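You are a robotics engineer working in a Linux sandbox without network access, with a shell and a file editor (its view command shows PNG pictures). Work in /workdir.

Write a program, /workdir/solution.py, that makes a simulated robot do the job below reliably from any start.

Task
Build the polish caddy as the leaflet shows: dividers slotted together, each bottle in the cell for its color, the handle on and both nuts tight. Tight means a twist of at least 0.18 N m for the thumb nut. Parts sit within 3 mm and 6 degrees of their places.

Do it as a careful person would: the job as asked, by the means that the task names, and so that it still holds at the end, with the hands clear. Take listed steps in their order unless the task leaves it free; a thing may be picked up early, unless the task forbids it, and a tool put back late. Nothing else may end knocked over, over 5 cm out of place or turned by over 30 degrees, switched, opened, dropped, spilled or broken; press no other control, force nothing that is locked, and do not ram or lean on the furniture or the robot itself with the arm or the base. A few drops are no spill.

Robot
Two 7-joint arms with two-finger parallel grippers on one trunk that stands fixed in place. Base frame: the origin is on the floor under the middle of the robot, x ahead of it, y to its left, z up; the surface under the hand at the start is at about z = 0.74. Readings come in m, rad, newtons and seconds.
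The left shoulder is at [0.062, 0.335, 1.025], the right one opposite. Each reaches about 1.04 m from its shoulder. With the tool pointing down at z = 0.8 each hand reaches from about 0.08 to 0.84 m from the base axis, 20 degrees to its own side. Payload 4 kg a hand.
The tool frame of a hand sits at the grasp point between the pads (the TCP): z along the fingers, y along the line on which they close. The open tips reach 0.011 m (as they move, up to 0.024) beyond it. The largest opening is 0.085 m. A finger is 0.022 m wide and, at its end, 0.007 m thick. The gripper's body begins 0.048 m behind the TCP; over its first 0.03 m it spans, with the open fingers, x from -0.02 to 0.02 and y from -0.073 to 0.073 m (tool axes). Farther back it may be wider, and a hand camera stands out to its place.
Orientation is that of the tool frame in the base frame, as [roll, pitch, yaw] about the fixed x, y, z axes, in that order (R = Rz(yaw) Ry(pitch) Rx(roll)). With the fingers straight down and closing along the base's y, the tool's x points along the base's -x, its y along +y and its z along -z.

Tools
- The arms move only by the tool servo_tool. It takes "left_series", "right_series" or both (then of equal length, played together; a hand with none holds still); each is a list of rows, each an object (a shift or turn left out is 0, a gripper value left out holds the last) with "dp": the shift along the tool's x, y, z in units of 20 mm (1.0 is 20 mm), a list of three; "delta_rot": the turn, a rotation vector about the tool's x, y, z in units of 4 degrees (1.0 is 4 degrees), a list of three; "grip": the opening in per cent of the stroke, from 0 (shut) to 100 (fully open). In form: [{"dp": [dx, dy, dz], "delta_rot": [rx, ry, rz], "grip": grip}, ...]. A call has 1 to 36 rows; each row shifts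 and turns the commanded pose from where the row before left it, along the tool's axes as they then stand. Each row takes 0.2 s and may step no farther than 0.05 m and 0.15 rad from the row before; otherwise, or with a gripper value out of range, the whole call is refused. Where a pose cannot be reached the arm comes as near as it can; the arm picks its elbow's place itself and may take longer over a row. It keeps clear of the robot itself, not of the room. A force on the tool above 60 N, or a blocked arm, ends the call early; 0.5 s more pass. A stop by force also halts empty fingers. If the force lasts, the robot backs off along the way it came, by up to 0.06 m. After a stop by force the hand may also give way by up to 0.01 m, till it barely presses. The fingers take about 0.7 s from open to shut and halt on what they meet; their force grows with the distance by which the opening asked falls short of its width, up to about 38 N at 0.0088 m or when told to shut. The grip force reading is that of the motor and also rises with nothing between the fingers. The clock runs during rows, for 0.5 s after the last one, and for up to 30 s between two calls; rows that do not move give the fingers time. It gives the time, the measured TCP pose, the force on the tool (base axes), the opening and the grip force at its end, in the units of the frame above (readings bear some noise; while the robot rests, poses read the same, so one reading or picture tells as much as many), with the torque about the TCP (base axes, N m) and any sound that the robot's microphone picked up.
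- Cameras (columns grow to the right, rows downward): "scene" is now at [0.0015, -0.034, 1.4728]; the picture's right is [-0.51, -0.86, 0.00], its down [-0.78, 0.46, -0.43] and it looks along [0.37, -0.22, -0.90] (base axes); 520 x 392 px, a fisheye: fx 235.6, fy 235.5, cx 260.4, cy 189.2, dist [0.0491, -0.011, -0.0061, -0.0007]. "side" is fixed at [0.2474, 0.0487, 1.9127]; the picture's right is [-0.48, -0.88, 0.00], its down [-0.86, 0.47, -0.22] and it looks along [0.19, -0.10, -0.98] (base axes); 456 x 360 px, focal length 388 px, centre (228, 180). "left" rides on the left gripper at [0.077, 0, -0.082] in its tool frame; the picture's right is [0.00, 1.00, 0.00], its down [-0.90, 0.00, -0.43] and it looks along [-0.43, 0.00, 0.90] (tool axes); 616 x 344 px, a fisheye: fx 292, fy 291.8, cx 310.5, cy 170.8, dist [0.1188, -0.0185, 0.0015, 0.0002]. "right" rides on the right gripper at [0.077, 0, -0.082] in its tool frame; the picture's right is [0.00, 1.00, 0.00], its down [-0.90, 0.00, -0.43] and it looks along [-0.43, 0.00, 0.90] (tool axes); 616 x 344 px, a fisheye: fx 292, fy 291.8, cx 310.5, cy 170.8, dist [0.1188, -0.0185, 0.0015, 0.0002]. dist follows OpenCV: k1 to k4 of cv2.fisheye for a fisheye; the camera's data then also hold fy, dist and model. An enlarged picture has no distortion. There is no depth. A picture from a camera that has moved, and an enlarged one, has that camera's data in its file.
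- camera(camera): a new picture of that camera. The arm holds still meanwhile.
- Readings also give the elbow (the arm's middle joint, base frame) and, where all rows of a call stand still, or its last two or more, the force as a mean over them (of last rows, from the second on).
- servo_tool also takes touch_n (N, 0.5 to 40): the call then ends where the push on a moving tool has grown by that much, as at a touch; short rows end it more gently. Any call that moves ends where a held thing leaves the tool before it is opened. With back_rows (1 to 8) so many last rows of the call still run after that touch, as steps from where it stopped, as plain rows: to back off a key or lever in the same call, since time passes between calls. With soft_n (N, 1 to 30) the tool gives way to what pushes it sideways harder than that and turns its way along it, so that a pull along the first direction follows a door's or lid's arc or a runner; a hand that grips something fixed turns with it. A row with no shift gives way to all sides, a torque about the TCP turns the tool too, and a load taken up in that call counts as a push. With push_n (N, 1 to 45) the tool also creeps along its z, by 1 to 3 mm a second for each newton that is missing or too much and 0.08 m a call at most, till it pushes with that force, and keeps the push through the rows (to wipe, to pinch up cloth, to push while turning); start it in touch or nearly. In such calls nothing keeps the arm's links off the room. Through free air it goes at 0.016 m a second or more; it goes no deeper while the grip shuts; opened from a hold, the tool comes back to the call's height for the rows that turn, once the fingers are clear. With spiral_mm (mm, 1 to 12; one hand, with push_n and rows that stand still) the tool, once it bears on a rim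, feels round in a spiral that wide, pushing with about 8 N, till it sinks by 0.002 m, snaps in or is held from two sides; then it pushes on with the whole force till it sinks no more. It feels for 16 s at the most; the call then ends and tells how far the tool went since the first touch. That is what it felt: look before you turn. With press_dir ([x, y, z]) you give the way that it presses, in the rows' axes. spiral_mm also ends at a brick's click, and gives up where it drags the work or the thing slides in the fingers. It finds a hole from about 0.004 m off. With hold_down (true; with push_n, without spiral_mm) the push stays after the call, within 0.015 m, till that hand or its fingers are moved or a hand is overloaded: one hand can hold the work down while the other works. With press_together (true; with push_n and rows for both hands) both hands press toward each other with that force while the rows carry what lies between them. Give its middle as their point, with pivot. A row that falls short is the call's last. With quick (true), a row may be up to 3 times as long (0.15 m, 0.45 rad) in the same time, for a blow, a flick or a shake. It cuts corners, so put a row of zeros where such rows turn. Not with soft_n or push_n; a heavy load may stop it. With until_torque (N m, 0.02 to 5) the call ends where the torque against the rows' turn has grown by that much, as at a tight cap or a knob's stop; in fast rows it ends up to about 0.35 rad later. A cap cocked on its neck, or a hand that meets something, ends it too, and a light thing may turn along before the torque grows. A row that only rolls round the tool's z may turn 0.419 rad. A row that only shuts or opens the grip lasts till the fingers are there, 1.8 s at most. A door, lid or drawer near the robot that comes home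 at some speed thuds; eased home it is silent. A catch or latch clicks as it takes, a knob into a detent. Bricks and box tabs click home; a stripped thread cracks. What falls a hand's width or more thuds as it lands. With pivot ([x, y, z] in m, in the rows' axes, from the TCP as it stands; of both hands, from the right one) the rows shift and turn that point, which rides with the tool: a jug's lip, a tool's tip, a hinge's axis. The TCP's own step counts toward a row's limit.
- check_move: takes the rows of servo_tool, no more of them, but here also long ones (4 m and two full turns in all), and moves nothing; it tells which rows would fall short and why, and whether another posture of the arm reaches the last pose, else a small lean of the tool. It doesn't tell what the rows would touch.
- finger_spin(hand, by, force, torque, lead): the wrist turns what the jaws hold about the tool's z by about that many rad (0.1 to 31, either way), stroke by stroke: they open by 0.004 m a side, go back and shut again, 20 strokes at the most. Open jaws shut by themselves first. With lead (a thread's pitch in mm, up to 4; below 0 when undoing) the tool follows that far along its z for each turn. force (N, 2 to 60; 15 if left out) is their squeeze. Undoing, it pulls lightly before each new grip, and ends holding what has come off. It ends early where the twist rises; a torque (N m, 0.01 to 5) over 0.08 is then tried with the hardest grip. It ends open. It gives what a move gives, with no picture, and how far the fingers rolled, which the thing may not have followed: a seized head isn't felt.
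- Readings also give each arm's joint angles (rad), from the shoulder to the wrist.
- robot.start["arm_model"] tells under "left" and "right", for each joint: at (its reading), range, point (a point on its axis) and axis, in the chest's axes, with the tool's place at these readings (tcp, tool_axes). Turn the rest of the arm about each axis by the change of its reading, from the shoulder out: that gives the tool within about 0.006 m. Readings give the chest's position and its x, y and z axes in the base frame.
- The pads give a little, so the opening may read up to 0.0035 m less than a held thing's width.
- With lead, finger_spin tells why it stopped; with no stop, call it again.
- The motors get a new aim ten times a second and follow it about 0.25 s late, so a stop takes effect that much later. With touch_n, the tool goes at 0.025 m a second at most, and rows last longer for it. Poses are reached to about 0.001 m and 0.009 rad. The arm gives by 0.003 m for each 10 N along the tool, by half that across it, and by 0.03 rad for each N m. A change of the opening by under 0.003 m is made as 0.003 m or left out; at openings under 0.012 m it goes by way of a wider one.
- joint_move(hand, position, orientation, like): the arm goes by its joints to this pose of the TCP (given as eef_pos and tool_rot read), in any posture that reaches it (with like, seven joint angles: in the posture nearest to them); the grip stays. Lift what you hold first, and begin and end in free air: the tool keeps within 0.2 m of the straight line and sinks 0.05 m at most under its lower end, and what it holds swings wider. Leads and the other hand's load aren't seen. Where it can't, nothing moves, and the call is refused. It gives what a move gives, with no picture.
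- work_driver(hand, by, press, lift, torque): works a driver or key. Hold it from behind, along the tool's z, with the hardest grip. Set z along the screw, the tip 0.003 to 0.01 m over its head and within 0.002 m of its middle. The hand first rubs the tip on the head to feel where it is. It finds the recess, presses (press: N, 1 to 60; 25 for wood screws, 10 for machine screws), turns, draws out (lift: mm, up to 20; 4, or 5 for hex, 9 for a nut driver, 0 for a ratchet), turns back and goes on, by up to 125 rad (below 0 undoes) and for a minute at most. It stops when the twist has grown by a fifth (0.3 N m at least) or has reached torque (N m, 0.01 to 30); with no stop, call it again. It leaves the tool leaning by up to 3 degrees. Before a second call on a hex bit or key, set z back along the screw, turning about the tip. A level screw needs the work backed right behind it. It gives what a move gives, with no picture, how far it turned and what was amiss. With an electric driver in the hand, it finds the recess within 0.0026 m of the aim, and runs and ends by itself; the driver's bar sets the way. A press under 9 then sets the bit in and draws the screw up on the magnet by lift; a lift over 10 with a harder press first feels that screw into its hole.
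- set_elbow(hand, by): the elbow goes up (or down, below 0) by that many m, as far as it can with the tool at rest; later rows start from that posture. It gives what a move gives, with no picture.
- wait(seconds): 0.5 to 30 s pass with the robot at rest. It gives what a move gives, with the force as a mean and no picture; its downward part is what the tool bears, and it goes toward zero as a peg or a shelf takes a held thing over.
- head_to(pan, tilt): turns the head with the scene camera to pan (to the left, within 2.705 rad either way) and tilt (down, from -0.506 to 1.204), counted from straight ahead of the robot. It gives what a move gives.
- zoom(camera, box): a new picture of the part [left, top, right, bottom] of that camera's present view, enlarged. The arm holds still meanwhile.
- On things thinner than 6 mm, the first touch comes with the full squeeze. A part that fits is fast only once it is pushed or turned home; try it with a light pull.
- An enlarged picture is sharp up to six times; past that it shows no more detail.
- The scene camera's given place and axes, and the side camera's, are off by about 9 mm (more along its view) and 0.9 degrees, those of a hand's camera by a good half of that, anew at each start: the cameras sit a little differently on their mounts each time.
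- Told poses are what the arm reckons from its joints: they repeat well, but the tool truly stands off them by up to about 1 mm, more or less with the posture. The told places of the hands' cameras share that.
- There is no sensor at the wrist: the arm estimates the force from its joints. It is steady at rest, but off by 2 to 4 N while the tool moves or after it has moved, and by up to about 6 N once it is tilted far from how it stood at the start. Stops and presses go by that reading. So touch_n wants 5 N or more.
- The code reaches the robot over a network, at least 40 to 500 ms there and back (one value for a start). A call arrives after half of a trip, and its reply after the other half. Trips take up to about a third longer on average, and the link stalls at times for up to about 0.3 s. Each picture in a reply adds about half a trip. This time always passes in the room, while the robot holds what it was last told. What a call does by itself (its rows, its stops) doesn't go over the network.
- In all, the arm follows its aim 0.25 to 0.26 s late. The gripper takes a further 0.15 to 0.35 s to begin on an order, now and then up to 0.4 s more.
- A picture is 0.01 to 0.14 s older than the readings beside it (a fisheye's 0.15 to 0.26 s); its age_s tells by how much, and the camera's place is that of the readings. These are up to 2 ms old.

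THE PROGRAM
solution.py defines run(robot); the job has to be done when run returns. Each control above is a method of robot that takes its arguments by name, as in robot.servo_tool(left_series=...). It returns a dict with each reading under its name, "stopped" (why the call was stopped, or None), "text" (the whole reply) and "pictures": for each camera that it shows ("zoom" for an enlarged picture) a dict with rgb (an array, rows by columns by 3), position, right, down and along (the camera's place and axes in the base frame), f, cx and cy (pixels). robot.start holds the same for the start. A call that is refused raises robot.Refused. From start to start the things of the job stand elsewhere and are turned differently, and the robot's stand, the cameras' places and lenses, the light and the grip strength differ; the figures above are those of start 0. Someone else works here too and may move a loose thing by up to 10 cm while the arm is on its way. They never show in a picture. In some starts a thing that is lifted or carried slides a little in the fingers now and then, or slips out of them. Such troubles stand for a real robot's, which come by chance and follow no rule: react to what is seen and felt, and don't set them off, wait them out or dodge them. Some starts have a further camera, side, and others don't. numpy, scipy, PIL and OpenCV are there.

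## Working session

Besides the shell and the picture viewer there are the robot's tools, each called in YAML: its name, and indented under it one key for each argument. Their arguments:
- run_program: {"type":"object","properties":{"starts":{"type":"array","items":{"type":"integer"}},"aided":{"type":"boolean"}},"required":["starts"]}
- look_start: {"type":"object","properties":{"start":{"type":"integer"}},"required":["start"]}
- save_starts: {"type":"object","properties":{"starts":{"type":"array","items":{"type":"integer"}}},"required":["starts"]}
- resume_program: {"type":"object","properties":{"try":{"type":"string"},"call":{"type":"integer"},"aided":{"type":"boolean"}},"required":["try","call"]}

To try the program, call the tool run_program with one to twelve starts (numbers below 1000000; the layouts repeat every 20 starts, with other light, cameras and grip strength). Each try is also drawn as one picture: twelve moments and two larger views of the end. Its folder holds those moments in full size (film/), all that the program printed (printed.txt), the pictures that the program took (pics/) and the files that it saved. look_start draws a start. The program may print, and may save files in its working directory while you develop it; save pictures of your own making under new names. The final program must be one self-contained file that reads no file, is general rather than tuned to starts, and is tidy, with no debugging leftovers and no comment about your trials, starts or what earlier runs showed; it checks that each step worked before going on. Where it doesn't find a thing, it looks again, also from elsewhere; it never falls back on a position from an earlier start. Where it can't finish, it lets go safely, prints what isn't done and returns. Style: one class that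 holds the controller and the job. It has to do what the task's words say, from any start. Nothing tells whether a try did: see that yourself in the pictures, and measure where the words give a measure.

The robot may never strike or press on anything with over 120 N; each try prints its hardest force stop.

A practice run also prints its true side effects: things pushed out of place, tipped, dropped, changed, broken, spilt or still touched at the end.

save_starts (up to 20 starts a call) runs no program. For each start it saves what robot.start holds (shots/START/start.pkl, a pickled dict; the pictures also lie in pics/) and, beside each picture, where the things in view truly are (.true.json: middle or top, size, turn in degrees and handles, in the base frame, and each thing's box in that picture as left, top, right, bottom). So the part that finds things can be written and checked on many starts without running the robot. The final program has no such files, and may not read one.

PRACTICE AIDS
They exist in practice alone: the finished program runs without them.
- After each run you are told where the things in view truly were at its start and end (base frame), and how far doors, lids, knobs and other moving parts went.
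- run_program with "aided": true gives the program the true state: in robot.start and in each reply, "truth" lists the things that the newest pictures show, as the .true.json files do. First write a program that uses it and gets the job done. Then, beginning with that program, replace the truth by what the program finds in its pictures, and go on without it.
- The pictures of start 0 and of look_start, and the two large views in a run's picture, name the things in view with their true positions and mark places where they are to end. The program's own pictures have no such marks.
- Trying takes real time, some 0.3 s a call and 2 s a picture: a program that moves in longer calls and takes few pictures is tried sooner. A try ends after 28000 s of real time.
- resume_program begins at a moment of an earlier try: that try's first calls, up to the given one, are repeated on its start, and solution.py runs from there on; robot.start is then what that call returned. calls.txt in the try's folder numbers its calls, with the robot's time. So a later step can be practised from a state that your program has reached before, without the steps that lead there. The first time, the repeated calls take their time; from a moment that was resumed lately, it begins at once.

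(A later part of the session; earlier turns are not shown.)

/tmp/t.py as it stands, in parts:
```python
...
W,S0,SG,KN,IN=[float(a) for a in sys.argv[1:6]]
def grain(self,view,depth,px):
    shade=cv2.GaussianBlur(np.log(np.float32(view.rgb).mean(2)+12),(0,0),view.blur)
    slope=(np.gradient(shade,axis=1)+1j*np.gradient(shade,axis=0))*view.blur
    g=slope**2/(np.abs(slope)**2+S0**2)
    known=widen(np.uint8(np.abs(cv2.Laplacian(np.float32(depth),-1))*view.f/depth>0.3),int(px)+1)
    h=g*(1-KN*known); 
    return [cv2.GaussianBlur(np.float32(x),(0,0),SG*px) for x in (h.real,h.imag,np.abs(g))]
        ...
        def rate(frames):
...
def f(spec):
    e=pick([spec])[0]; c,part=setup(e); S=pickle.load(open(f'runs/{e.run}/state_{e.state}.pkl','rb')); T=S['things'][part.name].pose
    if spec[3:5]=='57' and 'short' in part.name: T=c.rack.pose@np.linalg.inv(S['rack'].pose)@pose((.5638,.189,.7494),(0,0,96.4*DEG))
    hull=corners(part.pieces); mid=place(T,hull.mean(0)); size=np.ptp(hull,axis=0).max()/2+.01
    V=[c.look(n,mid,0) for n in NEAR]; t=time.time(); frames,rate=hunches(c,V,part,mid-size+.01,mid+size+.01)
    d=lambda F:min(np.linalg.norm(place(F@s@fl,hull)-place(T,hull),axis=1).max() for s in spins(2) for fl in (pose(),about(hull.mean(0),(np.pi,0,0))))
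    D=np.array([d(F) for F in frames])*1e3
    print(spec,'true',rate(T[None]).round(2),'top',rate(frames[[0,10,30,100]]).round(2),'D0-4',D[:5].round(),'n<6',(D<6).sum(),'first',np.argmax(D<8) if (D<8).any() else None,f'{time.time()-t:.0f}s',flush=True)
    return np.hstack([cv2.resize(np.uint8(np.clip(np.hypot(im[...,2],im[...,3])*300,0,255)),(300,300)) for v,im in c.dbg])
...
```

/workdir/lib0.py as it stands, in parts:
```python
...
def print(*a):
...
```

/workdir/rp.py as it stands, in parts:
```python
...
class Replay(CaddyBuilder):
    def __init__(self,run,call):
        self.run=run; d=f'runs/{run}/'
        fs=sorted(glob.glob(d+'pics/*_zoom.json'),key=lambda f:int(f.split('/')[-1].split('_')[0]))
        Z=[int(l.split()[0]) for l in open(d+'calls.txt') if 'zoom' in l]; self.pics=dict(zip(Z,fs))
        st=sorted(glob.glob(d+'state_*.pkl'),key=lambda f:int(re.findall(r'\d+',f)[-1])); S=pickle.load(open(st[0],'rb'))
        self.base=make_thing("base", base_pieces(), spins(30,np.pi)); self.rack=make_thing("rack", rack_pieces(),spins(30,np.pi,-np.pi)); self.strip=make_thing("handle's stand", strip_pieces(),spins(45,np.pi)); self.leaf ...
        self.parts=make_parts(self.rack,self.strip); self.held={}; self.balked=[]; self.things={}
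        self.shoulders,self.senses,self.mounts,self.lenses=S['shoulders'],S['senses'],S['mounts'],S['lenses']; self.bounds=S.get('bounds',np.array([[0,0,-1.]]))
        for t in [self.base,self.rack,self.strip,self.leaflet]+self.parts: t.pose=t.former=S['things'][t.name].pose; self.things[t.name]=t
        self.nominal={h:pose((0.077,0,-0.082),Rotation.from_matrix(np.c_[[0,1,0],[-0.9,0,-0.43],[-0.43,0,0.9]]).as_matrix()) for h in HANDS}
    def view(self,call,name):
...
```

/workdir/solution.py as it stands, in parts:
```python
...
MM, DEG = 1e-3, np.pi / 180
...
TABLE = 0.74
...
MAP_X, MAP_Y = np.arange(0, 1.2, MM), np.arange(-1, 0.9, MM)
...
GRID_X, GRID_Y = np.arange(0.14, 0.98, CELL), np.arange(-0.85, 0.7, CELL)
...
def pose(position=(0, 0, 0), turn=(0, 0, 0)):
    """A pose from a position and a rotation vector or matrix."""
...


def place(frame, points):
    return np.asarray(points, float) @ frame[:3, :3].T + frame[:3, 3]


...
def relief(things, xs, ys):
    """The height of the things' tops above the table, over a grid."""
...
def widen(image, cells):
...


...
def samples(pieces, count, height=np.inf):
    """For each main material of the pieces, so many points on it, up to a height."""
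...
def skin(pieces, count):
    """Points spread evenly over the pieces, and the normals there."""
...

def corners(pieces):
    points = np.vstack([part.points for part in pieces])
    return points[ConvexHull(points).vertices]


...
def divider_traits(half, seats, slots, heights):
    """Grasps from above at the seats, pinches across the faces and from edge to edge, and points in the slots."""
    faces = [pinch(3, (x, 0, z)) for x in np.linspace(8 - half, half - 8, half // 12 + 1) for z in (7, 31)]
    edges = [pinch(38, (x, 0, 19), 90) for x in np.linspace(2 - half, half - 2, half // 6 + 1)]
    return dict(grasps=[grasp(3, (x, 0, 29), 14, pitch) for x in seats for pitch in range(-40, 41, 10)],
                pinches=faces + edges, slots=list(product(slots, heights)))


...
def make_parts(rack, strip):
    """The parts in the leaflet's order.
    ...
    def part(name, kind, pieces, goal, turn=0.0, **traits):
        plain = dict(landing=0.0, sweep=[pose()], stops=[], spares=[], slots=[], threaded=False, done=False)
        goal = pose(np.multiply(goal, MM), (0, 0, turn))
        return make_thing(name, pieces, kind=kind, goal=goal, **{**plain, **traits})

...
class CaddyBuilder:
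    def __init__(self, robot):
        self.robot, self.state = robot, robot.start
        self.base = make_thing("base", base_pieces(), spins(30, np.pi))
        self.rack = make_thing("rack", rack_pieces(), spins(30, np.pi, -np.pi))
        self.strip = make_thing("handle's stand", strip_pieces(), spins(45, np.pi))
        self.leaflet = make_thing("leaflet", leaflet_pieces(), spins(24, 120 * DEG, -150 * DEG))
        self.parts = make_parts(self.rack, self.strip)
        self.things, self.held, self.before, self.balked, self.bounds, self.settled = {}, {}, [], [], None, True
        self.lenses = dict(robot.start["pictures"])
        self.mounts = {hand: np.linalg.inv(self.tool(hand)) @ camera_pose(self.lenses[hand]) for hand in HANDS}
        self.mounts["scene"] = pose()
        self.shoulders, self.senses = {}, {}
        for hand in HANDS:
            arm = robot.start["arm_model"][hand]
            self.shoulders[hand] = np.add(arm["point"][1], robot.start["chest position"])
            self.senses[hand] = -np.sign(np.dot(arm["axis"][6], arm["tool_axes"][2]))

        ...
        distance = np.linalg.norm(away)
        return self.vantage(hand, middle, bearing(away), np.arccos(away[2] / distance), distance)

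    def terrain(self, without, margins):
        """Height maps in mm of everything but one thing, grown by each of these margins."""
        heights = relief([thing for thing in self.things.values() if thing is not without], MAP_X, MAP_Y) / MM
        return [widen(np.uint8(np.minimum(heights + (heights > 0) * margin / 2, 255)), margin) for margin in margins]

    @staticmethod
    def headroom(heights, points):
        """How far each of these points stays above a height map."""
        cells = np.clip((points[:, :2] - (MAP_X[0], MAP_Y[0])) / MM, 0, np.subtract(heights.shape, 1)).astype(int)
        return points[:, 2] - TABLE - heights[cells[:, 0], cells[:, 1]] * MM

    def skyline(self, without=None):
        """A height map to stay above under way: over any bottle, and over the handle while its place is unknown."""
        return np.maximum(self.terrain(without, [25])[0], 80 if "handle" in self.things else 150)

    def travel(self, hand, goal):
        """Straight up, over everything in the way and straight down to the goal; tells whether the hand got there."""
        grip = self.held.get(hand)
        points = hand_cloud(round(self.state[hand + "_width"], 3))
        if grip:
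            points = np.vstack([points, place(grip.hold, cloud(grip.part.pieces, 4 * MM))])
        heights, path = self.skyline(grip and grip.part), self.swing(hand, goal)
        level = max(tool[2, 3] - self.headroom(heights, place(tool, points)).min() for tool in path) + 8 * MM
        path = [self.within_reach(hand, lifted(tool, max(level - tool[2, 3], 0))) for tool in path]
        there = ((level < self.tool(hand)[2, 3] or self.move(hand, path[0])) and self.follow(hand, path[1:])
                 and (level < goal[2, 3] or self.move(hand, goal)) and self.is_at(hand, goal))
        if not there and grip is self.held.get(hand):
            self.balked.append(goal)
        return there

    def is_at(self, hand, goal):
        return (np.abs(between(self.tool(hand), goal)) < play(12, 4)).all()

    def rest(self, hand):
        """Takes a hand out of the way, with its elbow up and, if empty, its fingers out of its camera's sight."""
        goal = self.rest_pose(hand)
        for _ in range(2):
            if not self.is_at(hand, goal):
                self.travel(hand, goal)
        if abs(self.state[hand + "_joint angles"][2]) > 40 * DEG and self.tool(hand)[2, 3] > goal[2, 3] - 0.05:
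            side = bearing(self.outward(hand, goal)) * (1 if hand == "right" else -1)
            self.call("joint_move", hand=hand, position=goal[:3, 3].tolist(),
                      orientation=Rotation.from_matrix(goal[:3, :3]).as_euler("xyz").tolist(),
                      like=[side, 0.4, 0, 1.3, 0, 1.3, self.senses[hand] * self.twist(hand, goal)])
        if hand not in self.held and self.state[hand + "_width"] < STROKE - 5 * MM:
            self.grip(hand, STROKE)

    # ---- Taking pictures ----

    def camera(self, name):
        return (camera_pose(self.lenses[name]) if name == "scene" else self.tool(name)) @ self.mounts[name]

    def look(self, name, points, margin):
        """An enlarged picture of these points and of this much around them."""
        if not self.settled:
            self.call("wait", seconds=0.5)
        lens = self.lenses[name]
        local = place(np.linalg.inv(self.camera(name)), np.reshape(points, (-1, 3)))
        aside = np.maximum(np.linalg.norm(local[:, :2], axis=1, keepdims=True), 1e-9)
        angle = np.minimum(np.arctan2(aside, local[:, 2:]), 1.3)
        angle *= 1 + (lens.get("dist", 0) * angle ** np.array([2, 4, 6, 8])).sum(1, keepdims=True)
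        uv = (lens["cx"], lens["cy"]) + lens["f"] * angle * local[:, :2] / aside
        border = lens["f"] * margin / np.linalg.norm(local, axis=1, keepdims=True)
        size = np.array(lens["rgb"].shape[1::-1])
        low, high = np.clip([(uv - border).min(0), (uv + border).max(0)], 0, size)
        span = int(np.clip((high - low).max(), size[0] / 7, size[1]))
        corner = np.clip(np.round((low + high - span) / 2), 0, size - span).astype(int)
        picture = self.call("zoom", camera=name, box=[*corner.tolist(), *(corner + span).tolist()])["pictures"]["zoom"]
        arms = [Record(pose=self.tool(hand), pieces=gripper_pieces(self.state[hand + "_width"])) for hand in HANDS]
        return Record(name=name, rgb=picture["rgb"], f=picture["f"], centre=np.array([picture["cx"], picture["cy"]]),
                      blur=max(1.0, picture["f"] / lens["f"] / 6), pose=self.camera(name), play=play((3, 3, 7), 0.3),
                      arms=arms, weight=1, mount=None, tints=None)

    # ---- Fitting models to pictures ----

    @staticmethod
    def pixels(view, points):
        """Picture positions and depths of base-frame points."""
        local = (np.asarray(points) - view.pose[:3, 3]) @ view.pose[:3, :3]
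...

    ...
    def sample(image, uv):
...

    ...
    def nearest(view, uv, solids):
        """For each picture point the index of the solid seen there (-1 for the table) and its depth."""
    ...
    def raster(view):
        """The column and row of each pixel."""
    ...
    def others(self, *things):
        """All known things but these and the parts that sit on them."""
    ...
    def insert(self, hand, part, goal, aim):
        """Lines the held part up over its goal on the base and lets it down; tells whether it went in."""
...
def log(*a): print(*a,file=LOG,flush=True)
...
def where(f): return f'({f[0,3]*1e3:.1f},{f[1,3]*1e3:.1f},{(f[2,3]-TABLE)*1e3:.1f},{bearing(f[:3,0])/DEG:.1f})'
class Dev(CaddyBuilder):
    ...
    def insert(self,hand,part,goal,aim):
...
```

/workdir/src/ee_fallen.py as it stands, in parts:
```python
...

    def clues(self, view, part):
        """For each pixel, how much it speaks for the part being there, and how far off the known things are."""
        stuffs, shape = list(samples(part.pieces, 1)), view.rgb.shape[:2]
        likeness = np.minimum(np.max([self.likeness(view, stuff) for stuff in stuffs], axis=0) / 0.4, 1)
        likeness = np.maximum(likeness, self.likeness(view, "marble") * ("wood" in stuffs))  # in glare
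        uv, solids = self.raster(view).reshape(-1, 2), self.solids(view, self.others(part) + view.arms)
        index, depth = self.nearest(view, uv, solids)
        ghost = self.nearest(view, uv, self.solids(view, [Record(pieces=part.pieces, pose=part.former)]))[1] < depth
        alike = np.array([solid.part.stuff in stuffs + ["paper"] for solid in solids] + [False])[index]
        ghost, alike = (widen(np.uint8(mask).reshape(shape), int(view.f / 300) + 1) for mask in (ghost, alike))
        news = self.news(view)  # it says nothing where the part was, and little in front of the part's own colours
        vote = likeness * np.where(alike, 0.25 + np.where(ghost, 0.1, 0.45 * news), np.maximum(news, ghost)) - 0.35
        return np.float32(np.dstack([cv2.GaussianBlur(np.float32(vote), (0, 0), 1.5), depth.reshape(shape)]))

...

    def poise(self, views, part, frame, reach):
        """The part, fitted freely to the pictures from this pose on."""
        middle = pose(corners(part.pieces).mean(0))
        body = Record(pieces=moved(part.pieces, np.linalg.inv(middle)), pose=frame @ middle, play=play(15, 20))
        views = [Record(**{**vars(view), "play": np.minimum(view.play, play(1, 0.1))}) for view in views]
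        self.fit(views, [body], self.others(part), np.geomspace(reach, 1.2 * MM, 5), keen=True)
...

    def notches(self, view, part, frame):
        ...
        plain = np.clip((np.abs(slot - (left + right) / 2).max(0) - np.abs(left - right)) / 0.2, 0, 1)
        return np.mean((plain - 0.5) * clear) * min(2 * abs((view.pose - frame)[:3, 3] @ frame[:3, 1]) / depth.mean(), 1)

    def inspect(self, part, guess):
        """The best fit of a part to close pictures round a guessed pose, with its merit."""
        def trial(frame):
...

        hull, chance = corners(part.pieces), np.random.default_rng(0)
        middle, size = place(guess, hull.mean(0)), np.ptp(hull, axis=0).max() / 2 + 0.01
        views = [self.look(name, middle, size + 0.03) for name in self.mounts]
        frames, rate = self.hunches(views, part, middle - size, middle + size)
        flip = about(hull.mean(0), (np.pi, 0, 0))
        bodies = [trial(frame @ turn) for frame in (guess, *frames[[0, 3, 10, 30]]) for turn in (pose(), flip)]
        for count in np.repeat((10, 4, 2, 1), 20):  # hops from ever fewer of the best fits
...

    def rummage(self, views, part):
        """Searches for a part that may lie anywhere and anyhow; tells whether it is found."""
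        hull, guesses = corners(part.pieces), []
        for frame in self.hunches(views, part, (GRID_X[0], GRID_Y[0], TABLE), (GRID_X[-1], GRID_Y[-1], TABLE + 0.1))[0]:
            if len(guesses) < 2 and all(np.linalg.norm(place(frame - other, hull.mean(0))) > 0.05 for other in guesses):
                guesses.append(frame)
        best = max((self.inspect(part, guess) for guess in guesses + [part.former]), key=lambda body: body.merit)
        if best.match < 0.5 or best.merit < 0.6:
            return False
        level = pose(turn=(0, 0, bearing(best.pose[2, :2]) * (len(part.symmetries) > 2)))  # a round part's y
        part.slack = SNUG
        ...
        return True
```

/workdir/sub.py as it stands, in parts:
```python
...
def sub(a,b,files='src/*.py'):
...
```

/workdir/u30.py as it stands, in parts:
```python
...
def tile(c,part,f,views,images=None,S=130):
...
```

View /tmp/m.jpg

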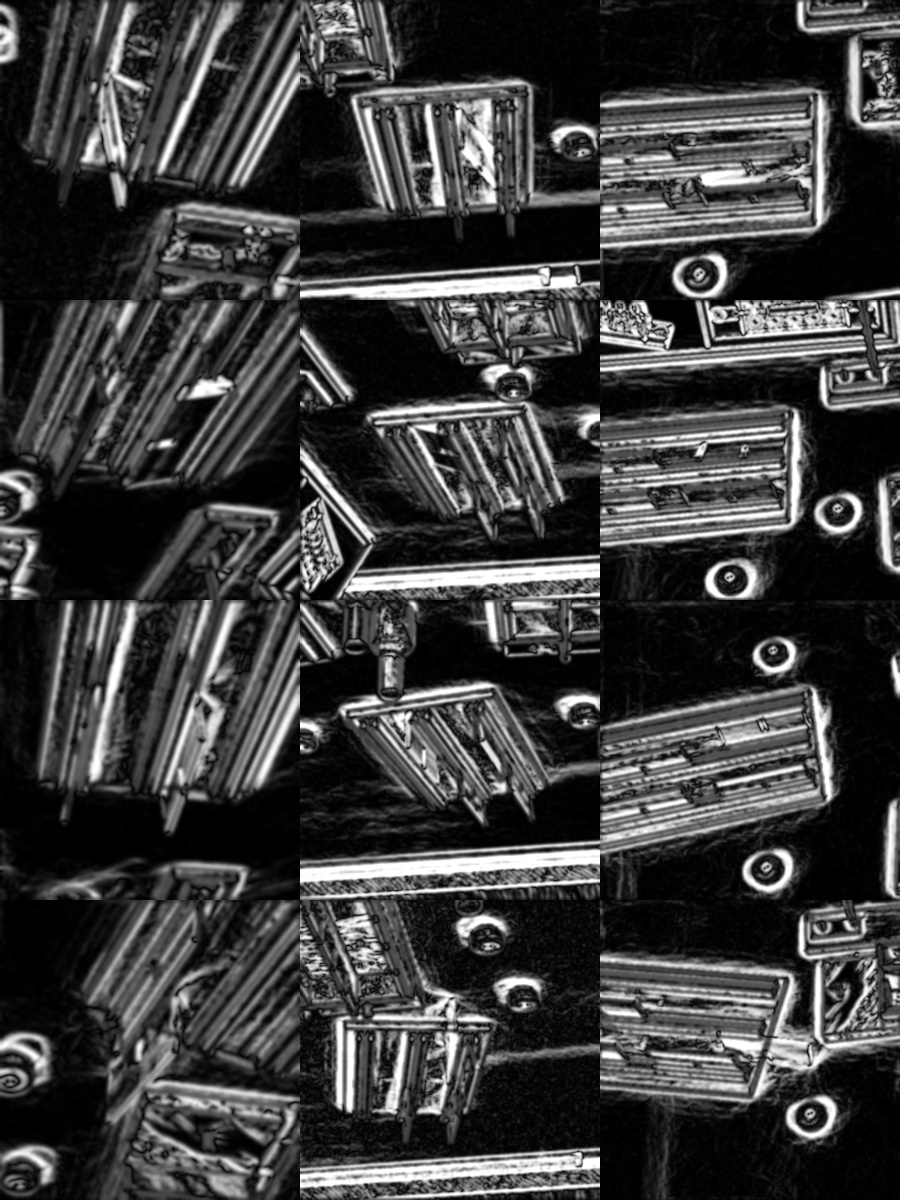

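```bash
cd /workdir; export OMP_NUM_THREADS=1; python3 - <<'EOF'
s=open('/tmp/t.py').read()
s=s.replace("    g=slope**2/(np.abs(slope)**2+S0**2)\n","    soft=cv2.GaussianBlur(np.float32(np.abs(slope)),(0,0),2.5*view.blur); sharp=np.clip((np.abs(slope)-soft-0.002)/S0,0,1)\n    g=slope**2/(np.abs(slope)**2+1e-9)*sharp\n")
s=s.replace("print(spec,'true',rate(T[None]).round(2),'top',rate(frames[[0,10,30,100]]).round(2),'D0-4',D[:5].round(),'n<6',(D<6).sum(),'first',np.argmax(D<8) if (D<8).any() else None,f'{time.time()-t:.0f}s',flush=True)","print(f'{spec[3:]}:{(D<7).sum()}@{np.argmax(D<7) if (D<7).any() else None}',end='  ',flush=True)")
open('/tmp/t.py','w').write(s)
EOF
for a in "4 0.006 1.5 0.7 1" "4 0.006 1.5 0.9 1" "6 0.006 2.2 0.8 1" "4 0.015 1.5 0.8 1" "4 0.003 1.5 0.8 1" "4 0.006 1.5 0.8 0" "4 0.006 1.5 0.8 2"; do echo "$a"; python3 /tmp/t.py $a; echo; done
```

```text
4 0.006 1.5 0.7 1
59.257:3@0  56.172:2@43  57.311:1@11  53.307:12@0  53.252:7@0  54.200:14@0  57.282:0@None  59.84:0@None  58.197:13@2  59.227:16@0  
4 0.006 1.5 0.9 1
59.257:2@0  56.172:3@49  53.307:20@0  57.311:3@1  54.200:15@0  53.252:1@0  57.282:0@None  59.84:0@None  59.227:11@0  58.197:18@1  
6 0.006 2.2 0.8 1
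59.257:0@None  56.172:3@56  57.311:1@1  53.307:11@0  54.200:8@0  53.252:7@0  57.282:0@None  59.84:2@0  59.227:15@0  58.197:26@4  
4 0.015 1.5 0.8 1
56.172:1@41  59.257:0@None  57.311:2@0  53.307:14@0  54.200:10@0  53.252:4@0  57.282:0@None  59.84:0@None  59.227:17@0  58.197:19@1  
4 0.003 1.5 0.8 1
59.257:1@0  56.172:3@35  57.311:3@0  53.307:15@0  54.200:12@0  53.252:9@1  57.282:0@None  59.84:2@0  59.227:19@0  58.197:24@1  
4 0.006 1.5 0.8 0
59.257:3@0  56.172:3@23  57.311:3@0  53.307:13@0  54.200:7@0  53.252:3@0  57.282:0@None  59.84:0@None  59.227:11@0  58.197:13@0  
4 0.006 1.5 0.8 2
59.257:2@1  56.172:2@62  57.311:1@17  53.307:7@0  54.200:9@0  53.252:10@0  57.282:0@None  59.84:0@None  59.227:15@0  58.197:7@1  
```

```bash
cd /workdir; export OMP_NUM_THREADS=1; python3 - <<'EOF'
import sys,re; sys.path.insert(0,'/workdir')
from sub import sub
s=open('src/ee_fallen.py').read(); a=s.index('    def clues('); b=s.index('    def poise(')
s=s[:a]+'''    @staticmethod
    def grain(view, depth):
        """For each pixel, the sharp edge there that no known thing explains, as a vector at twice its direction."""
        shade = cv2.GaussianBlur(np.log(np.float32(view.rgb).mean(2) + 12), (0, 0), view.blur)
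        slope, millimetre = np.dstack(np.gradient(shade)) @ (1j, 1) * view.blur, view.f * MM / np.median(depth)
        sharp = np.clip((np.abs(slope) - cv2.GaussianBlur(np.abs(slope), (0, 0), 2.5 * view.blur)) / 0.004 - 0.5, 0, 1)
        known = widen(np.uint8(np.abs(cv2.Laplacian(depth, -1)) * view.f > 0.3 * depth), int(millimetre) + 1)
        edges = np.exp(2j * np.angle(slope)) * sharp * (1 - 0.8 * known)
        return cv2.GaussianBlur(np.dstack([edges.real, edges.imag]), (0, 0), 1.5 * millimetre)

    def clues(self, view, part):
        """For each pixel: how much it speaks for the part being there, how far off known things are, its grain."""
        stuffs, shape = list(samples(part.pieces, 1)), view.rgb.shape[:2]
        likeness = np.minimum(np.max([self.likeness(view, stuff) for stuff in stuffs], axis=0) / 0.4, 1)
        likeness = np.maximum(likeness, self.likeness(view, "marble") * ("wood" in stuffs))  # in glare
        uv, solids = self.raster(view).reshape(-1, 2), self.solids(view, self.others(part) + view.arms)
        index, depth = self.nearest(view, uv, solids)
        ghost = self.nearest(view, uv, self.solids(view, [Record(pieces=part.pieces, pose=part.former)]))[1] < depth
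        alike = np.array([solid.part.stuff in stuffs + ["paper"] for solid in solids] + [False])[index]
        ghost, alike = (widen(np.uint8(mask).reshape(shape), int(view.f / 300) + 1) for mask in (ghost, alike))
        news = self.news(view)  # it says nothing where the part was, and little in front of the part's own colours
        vote = likeness * np.where(alike, 0.25 + np.where(ghost, 0.1, 0.45 * news), np.maximum(news, ghost)) - 0.35
        depth = np.float32(depth).reshape(shape)
        return np.float32(np.dstack([cv2.GaussianBlur(vote, (0, 0), 1.5), depth, self.grain(view, depth)]))

    def hunches(self, views, part, low, high, rim=()):
        """Poses between two corners in which a part would explain the pictures, best first; and their rating."""
        def read(view, image, spots):
            """Picture positions, votes and grain of these points; the latter two are zero where they are hidden."""
            uv, depth = self.pixels(view, spots)
            vote, limit, real, imaginary = np.moveaxis(self.sample(image, uv), 2, 0)
            seen = (depth < limit + 4 * MM) & ((uv > 0) & (uv < len(image))).all(2)
            return uv @ (1, 1j), vote * seen, (real + 1j * imaginary) * seen

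        def rate(frames, rim=()):
            """The votes within the outline and the grain along a rim, less a toll for sinking in or floating."""
            spots = place(frames, points)
            sunk = self.sample(heights, (spots[..., 1::-1] - (MAP_Y[0], MAP_X[0])) / MM) + TABLE - spots[..., 2]
            rating = -np.clip(sunk / (3 * MM) - 0.3, 0, 1).mean(1) - np.clip(-sunk.max(1) / 0.04, 0, 1)
            for view, image in clues:
                sight = np.einsum("ni,nij->nj", view.pose[:3, 3] - spots.mean(1), frames[:, :3, :3])
                facing = np.maximum(sight @ normals.T, 0) / np.linalg.norm(sight, axis=1, keepdims=True)
                rating += 4 * (read(view, image, spots)[1] * facing).mean(1) / len(clues)
                if len(rim):
                    uv, _, grain = read(view, image, place(frames, rim))
                    rating -= 4 * (grain * np.exp(-2j * np.angle(np.roll(uv, 1, 1) - uv))).real.mean(1) / len(clues)
            return rating

        clues, (points, normals) = [(view, self.clues(view, part)) for view in views], skin(part.pieces, 160)
        heights = cv2.erode(relief(self.others(part), MAP_X, MAP_Y), np.ones((3, 3)))
        chance, count, middle = self.chance, 400, points.mean(0)
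        scatter = chance.uniform(low, high, (500, 500, 3))
        odds = np.float64(sum(read(view, image, scatter)[1] for view, image in clues)).clip(0).ravel() ** 4 + 1e-12
        frames = np.array([pose(spot, turn) @ pose(-point) for spot, turn, point in zip(
            chance.choice(scatter.reshape(-1, 3), count, p=odds / odds.sum()),
            Rotation.random(count, chance).as_matrix(), chance.choice(points, count))])
        best, nudges = rate(frames, rim), np.tile(np.eye(4), (count, 1, 1))
        size = np.linalg.norm(points - middle, axis=1).max()
        for step in np.geomspace(12 * MM, MM, 200):
            nudges[:, :3, :3] = Rotation.from_rotvec(chance.normal(0, step / size, (count, 3))).as_matrix()
            nudges[:, :3, 3] = middle - nudges[:, :3, :3] @ middle + chance.normal(0, step / 2, (count, 3))
            ratings = rate(frames @ nudges, rim)
            frames, best = np.where((ratings > best)[:, None, None], frames @ nudges, frames), np.maximum(ratings, best)
        return frames[np.argsort(-best)], rate

'''+s[b:]; open('src/ee_fallen.py','w').write(s)
sub('''    return np.asarray(points, float) @ frame[:3, :3].T + frame[:3, 3]''','''    """Points carried by a pose, or by each of a stack of poses."""
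    if np.ndim(frame) == 3:
        return points @ frame[:, :3, :3].transpose(0, 2, 1) + frame[:, None, :3, 3]
    return np.asarray(points, float) @ frame[:3, :3].T + frame[:3, 3]''')
sub('''def corners(pieces):''','''def distinct(frames, points, gap):
    """These poses, without those that put the points about where an earlier one does."""
    kept = []
    for frame, spots in zip(frames, place(frames, points)):
        box = np.r_[spots.min(0), spots.max(0)]
        if all(np.abs(box - other).max() > gap for _, other in kept):
            kept.append((frame, box))
    return [frame for frame, _ in kept]


def corners(pieces):''')
sub('''        hull, chance = corners(part.pieces), np.random.default_rng(0)''','''        hull, chance = corners(part.pieces), self.chance''')
sub('''self.hunches(views, part, middle - size, middle + size)''','''self.hunches(views, part, middle - size, middle + size, part.rim)''')
sub('''        bodies = [trial(frame @ turn) for frame in (guess, *frames[[0, 3, 10, 30]]) for turn in (pose(), flip)]''','''        starts = [guess] + distinct(frames, hull, 5 * MM)[:16]
        bodies = [trial(frame @ turn) for frame in starts for turn in (pose(), flip)]''')
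sub('''        hull, guesses = corners(part.pieces), []
        for frame in self.hunches(views, part, (GRID_X[0], GRID_Y[0], TABLE), (GRID_X[-1], GRID_Y[-1], TABLE + 0.1))[0]:
            if len(guesses) < 2 and all(np.linalg.norm(place(frame - other, hull.mean(0))) > 0.05 for other in guesses):
                guesses.append(frame)
        best = max((self.inspect(part, guess) for guess in guesses + [part.former]), key=lambda body: body.merit)
        if best.match < 0.5 or best.merit < 0.6:
            return False
''','''        hull, best = corners(part.pieces), Record(merit=0)
        frames, _ = self.hunches(views, part, (GRID_X[0], GRID_Y[0], TABLE), (GRID_X[-1], GRID_Y[-1], TABLE + 0.1))
        for guess in distinct(frames, hull.mean(0, keepdims=True), 0.04)[:3] + [part.former]:
            if best.merit < 1.25:
                best = max(best, self.inspect(part, guess), key=lambda body: body.merit)
        if best.merit < 0.75 or best.match < 0.5:
            return False
''')
sub('''        return np.mean((plain - 0.5) * clear) * min(2 * abs((view.pose - frame)[:3, 3] @ frame[:3, 1]) / depth.mean(), 1)''','''        facing = abs((view.pose - frame)[:3, 3] @ frame[:3, 1]) / depth.mean()
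        return np.mean((plain - 0.5) * clear) * min(2 * facing, 1)''')
sub('''    """Grasps from above at the seats, pinches across the faces and from edge to edge, and points in the slots."""
''','''    """Grasps from above at the seats, pinches across the faces and from edge to edge, points in slots and on the rim."""
    box = np.array([(-half, 0, 0), (half, 0, 0), (half, 0, 38), (-half, 0, 38)]) * MM
    rim = np.vstack([np.linspace(start, end, 13)[1:] for start, end in zip(box, np.roll(box, 1, 0))][::-1])
''')
sub('''slots=list(product(slots, heights)))''','''slots=list(product(slots, heights)), rim=rim)''')
sub('''spares=[], slots=[], threaded''','''spares=[], slots=[], rim=[], threaded''')
sub('''        self.lenses = dict(robot.start["pictures"])
''','''        self.lenses, self.chance = dict(robot.start["pictures"]), np.random.default_rng(0)
''')
s=open('rp.py').read().replace("self.held={};","self.chance=np.random.default_rng(0); self.held={};"); open('rp.py','w').write(s)
EOF
./mk.sh; python3 -c "
from solution import *
print((make_parts(0,0)[1].rim*1e3).round()[[0,1,11,12,13,23,24,25,35,36,37,47]].tolist())"; time python3 rp2.py 34.57.905 34.57.311 34.57.336 34.57.361 34.57.386 34.53.307 34.57.282 34.59.84 34.56.172 34.59.257;  python3 mos.py /tmp/m.jpg 2 0.85 /tmp/rp_57_{311,336,361,386,282}.jpg /tmp/rp_59_257.jpg
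```

```text
1787 solution.py
[[-36.0, 0.0, 38.0], [-29.0, 0.0, 38.0], [43.0, 0.0, 38.0], [43.0, 0.0, 35.0], [43.0, 0.0, 32.0], [43.0, 0.0, 0.0], [36.0, 0.0, 0.0], [29.0, 0.0, 0.0], [-43.0, 0.0, 0.0], [-43.0, 0.0, 3.0], [-43.0, 0.0, 6.0], [-43.0, 0.0, 38.0]]
34.57 #905 short was False [395.4 -95.5 133.3  -5.4] t20 0.55 | True [365. -94.  42.] t87 0.68/1.26 24s
34.57 #311 short was True [561.3 194.4  17.2  98.9] t81 0.89 | True [563. 187.  45.] t180 0.58/0.71 0.69/0.91 0.75/1.12 0.90/1.22 68s
34.57 #336 short was True [598.2 199.3  17.6 -82.7] t90 0.67 | True [563. 187.  46.] t180 0.85/1.15 0.89/1.17 0.52/0.76 0.87/1.17 67s
34.57 #361 short was True [563.  194.9  14.3 -82.2] t80 0.74 | True [563. 187.  45.] t179 0.69/0.90 0.95/1.27 37s
34.53 #307 short was True [489.5 190.8  44.9  77.7] t170 0.82 | True [492. 196.   7.] t10 0.80/1.29 22s
34.57 #282 short was True [535.1 183.2  25.3 -84.8] t111 0.85 | True [535. 184.  25.] t111 0.92/1.45 22s
34.57 #386 short was True [563.8 189.    9.4  96.4] t0 0.82 | False [620. 237.  -1.] t39 0.54/0.45 0.71/0.63 0.79/0.73 0.55/0.56 69s
34.59 #84 long  was True [507.2 181.   21.6 -93.9] t108 0.93 | True [506. 181.  24.] t109 0.89/1.40 26s
34.56 #172 short was True [626.  183.5   9.2  89.1] t69 0.90 | False [612. 217.  40.] t148 0.69/0.61 0.70/0.66 0.66/0.62 0.72/0.64 70s
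34.59 #257 short was True [431.7 132.1  46.7 -75.2] t180 0.86 | True [431. 132.  47.] t180 0.79/1.02 0.88/1.09 0.79/1.03 0.88/1.09 69s
real	4m5.995s
user	7m52.474s
sys	0m0.944s
```

View /tmp/m.jpg

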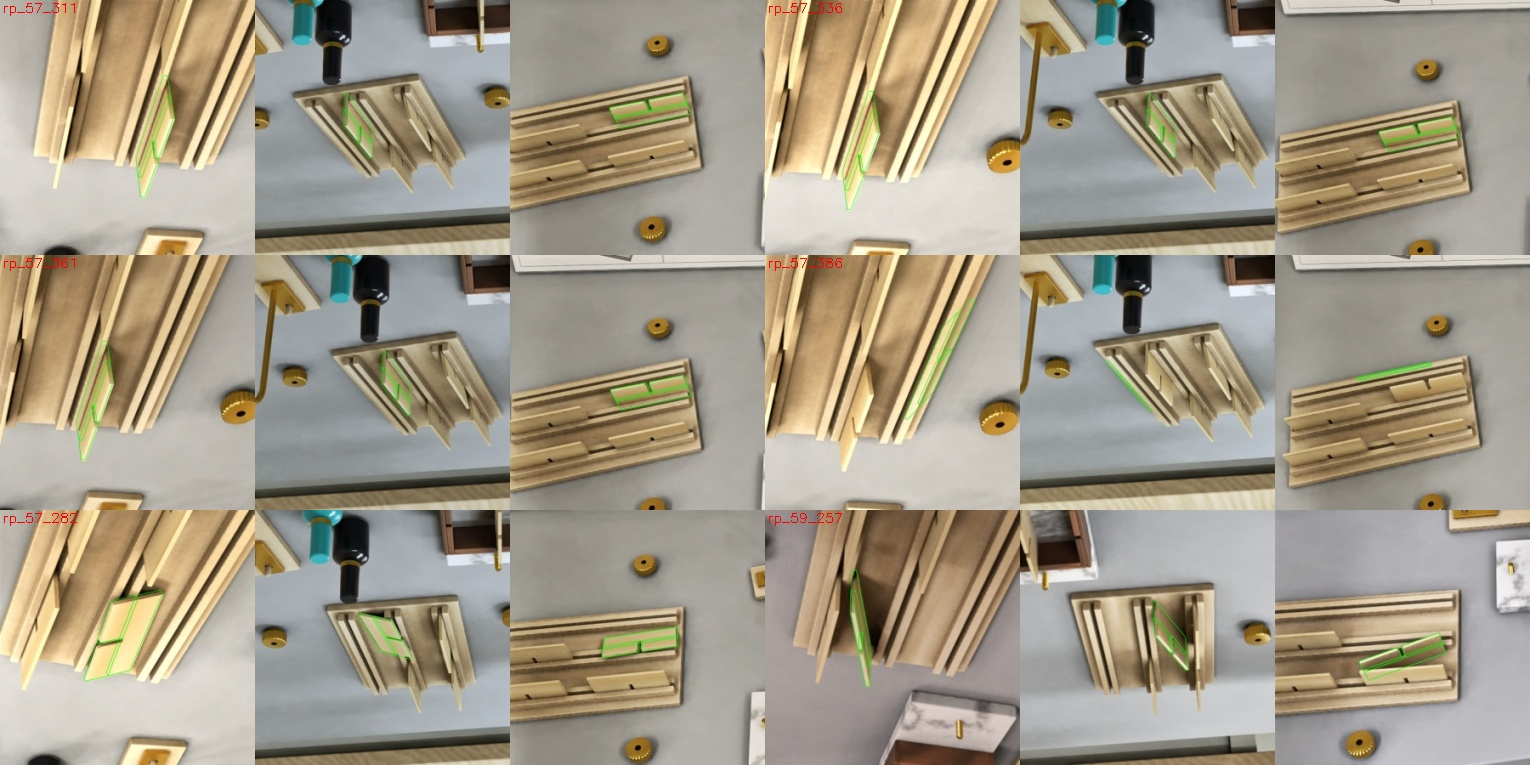

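```bash
cd /workdir && ls && wc -l src/*.py
```

```text
cover.py
data
dd.py
dd2.py
dev.py
e1.py
e10.py
e2.py
e3.py
e4.py
e5.py
e6.py
e7.py
e8.py
e9.py
ev.py
fall.py
fl.py
fl2.py
gb.py
gb1.py
gb2.py
geo.py
he0.npy
he0b.npy
lg.sh
lg2.sh
lib0.py
log.txt
mem.py
mk.sh
mos.py
off.py
old025.py
pics
pv.py
resume_cfg.py
rp.py
rp1.py
rp2.py
runs
shape.py
shots
show.py
show2.py
solution.py
src
src_017
src_022
src_025
src_026
src_027
src_029
src_030
src_030b
src_034
src_old1
start0
sub.py
t1.py
t10.py
t11.py
t2.py
t3.py
t4.py
t5.py
t6.py
t7.py
t8.py
t9.py
u1.py
u10.py
u11.py
u12.py
u13.py
u14.py
u15.py
u16.py
u17.py
u18.py
u19.py
u2.py
u20.py
u21.py
u22.py
u23.py
u24.py
u25.py
u26.py
u27.py
u28.py
u29.py
u3.py
u30.py
u31.py
u32.py
u4.py
u5.py
u6.py
u7.py
u8.py
u9.py
unused.py
v
x1.py
x5.py
x6.py
x7.py
x8.py
x_nut.py
x_tq.py
x_tq2.py
  229 src/a_head.py
  168 src/b_parts.py
  192 src/c_move.py
  174 src/d_fit.py
  164 src/e_find.py
  136 src/ee_fallen.py
  136 src/f_survey.py
  158 src/g_plan.py
  306 src/h_job.py
    4 src/z_run.py
 1667 total
```

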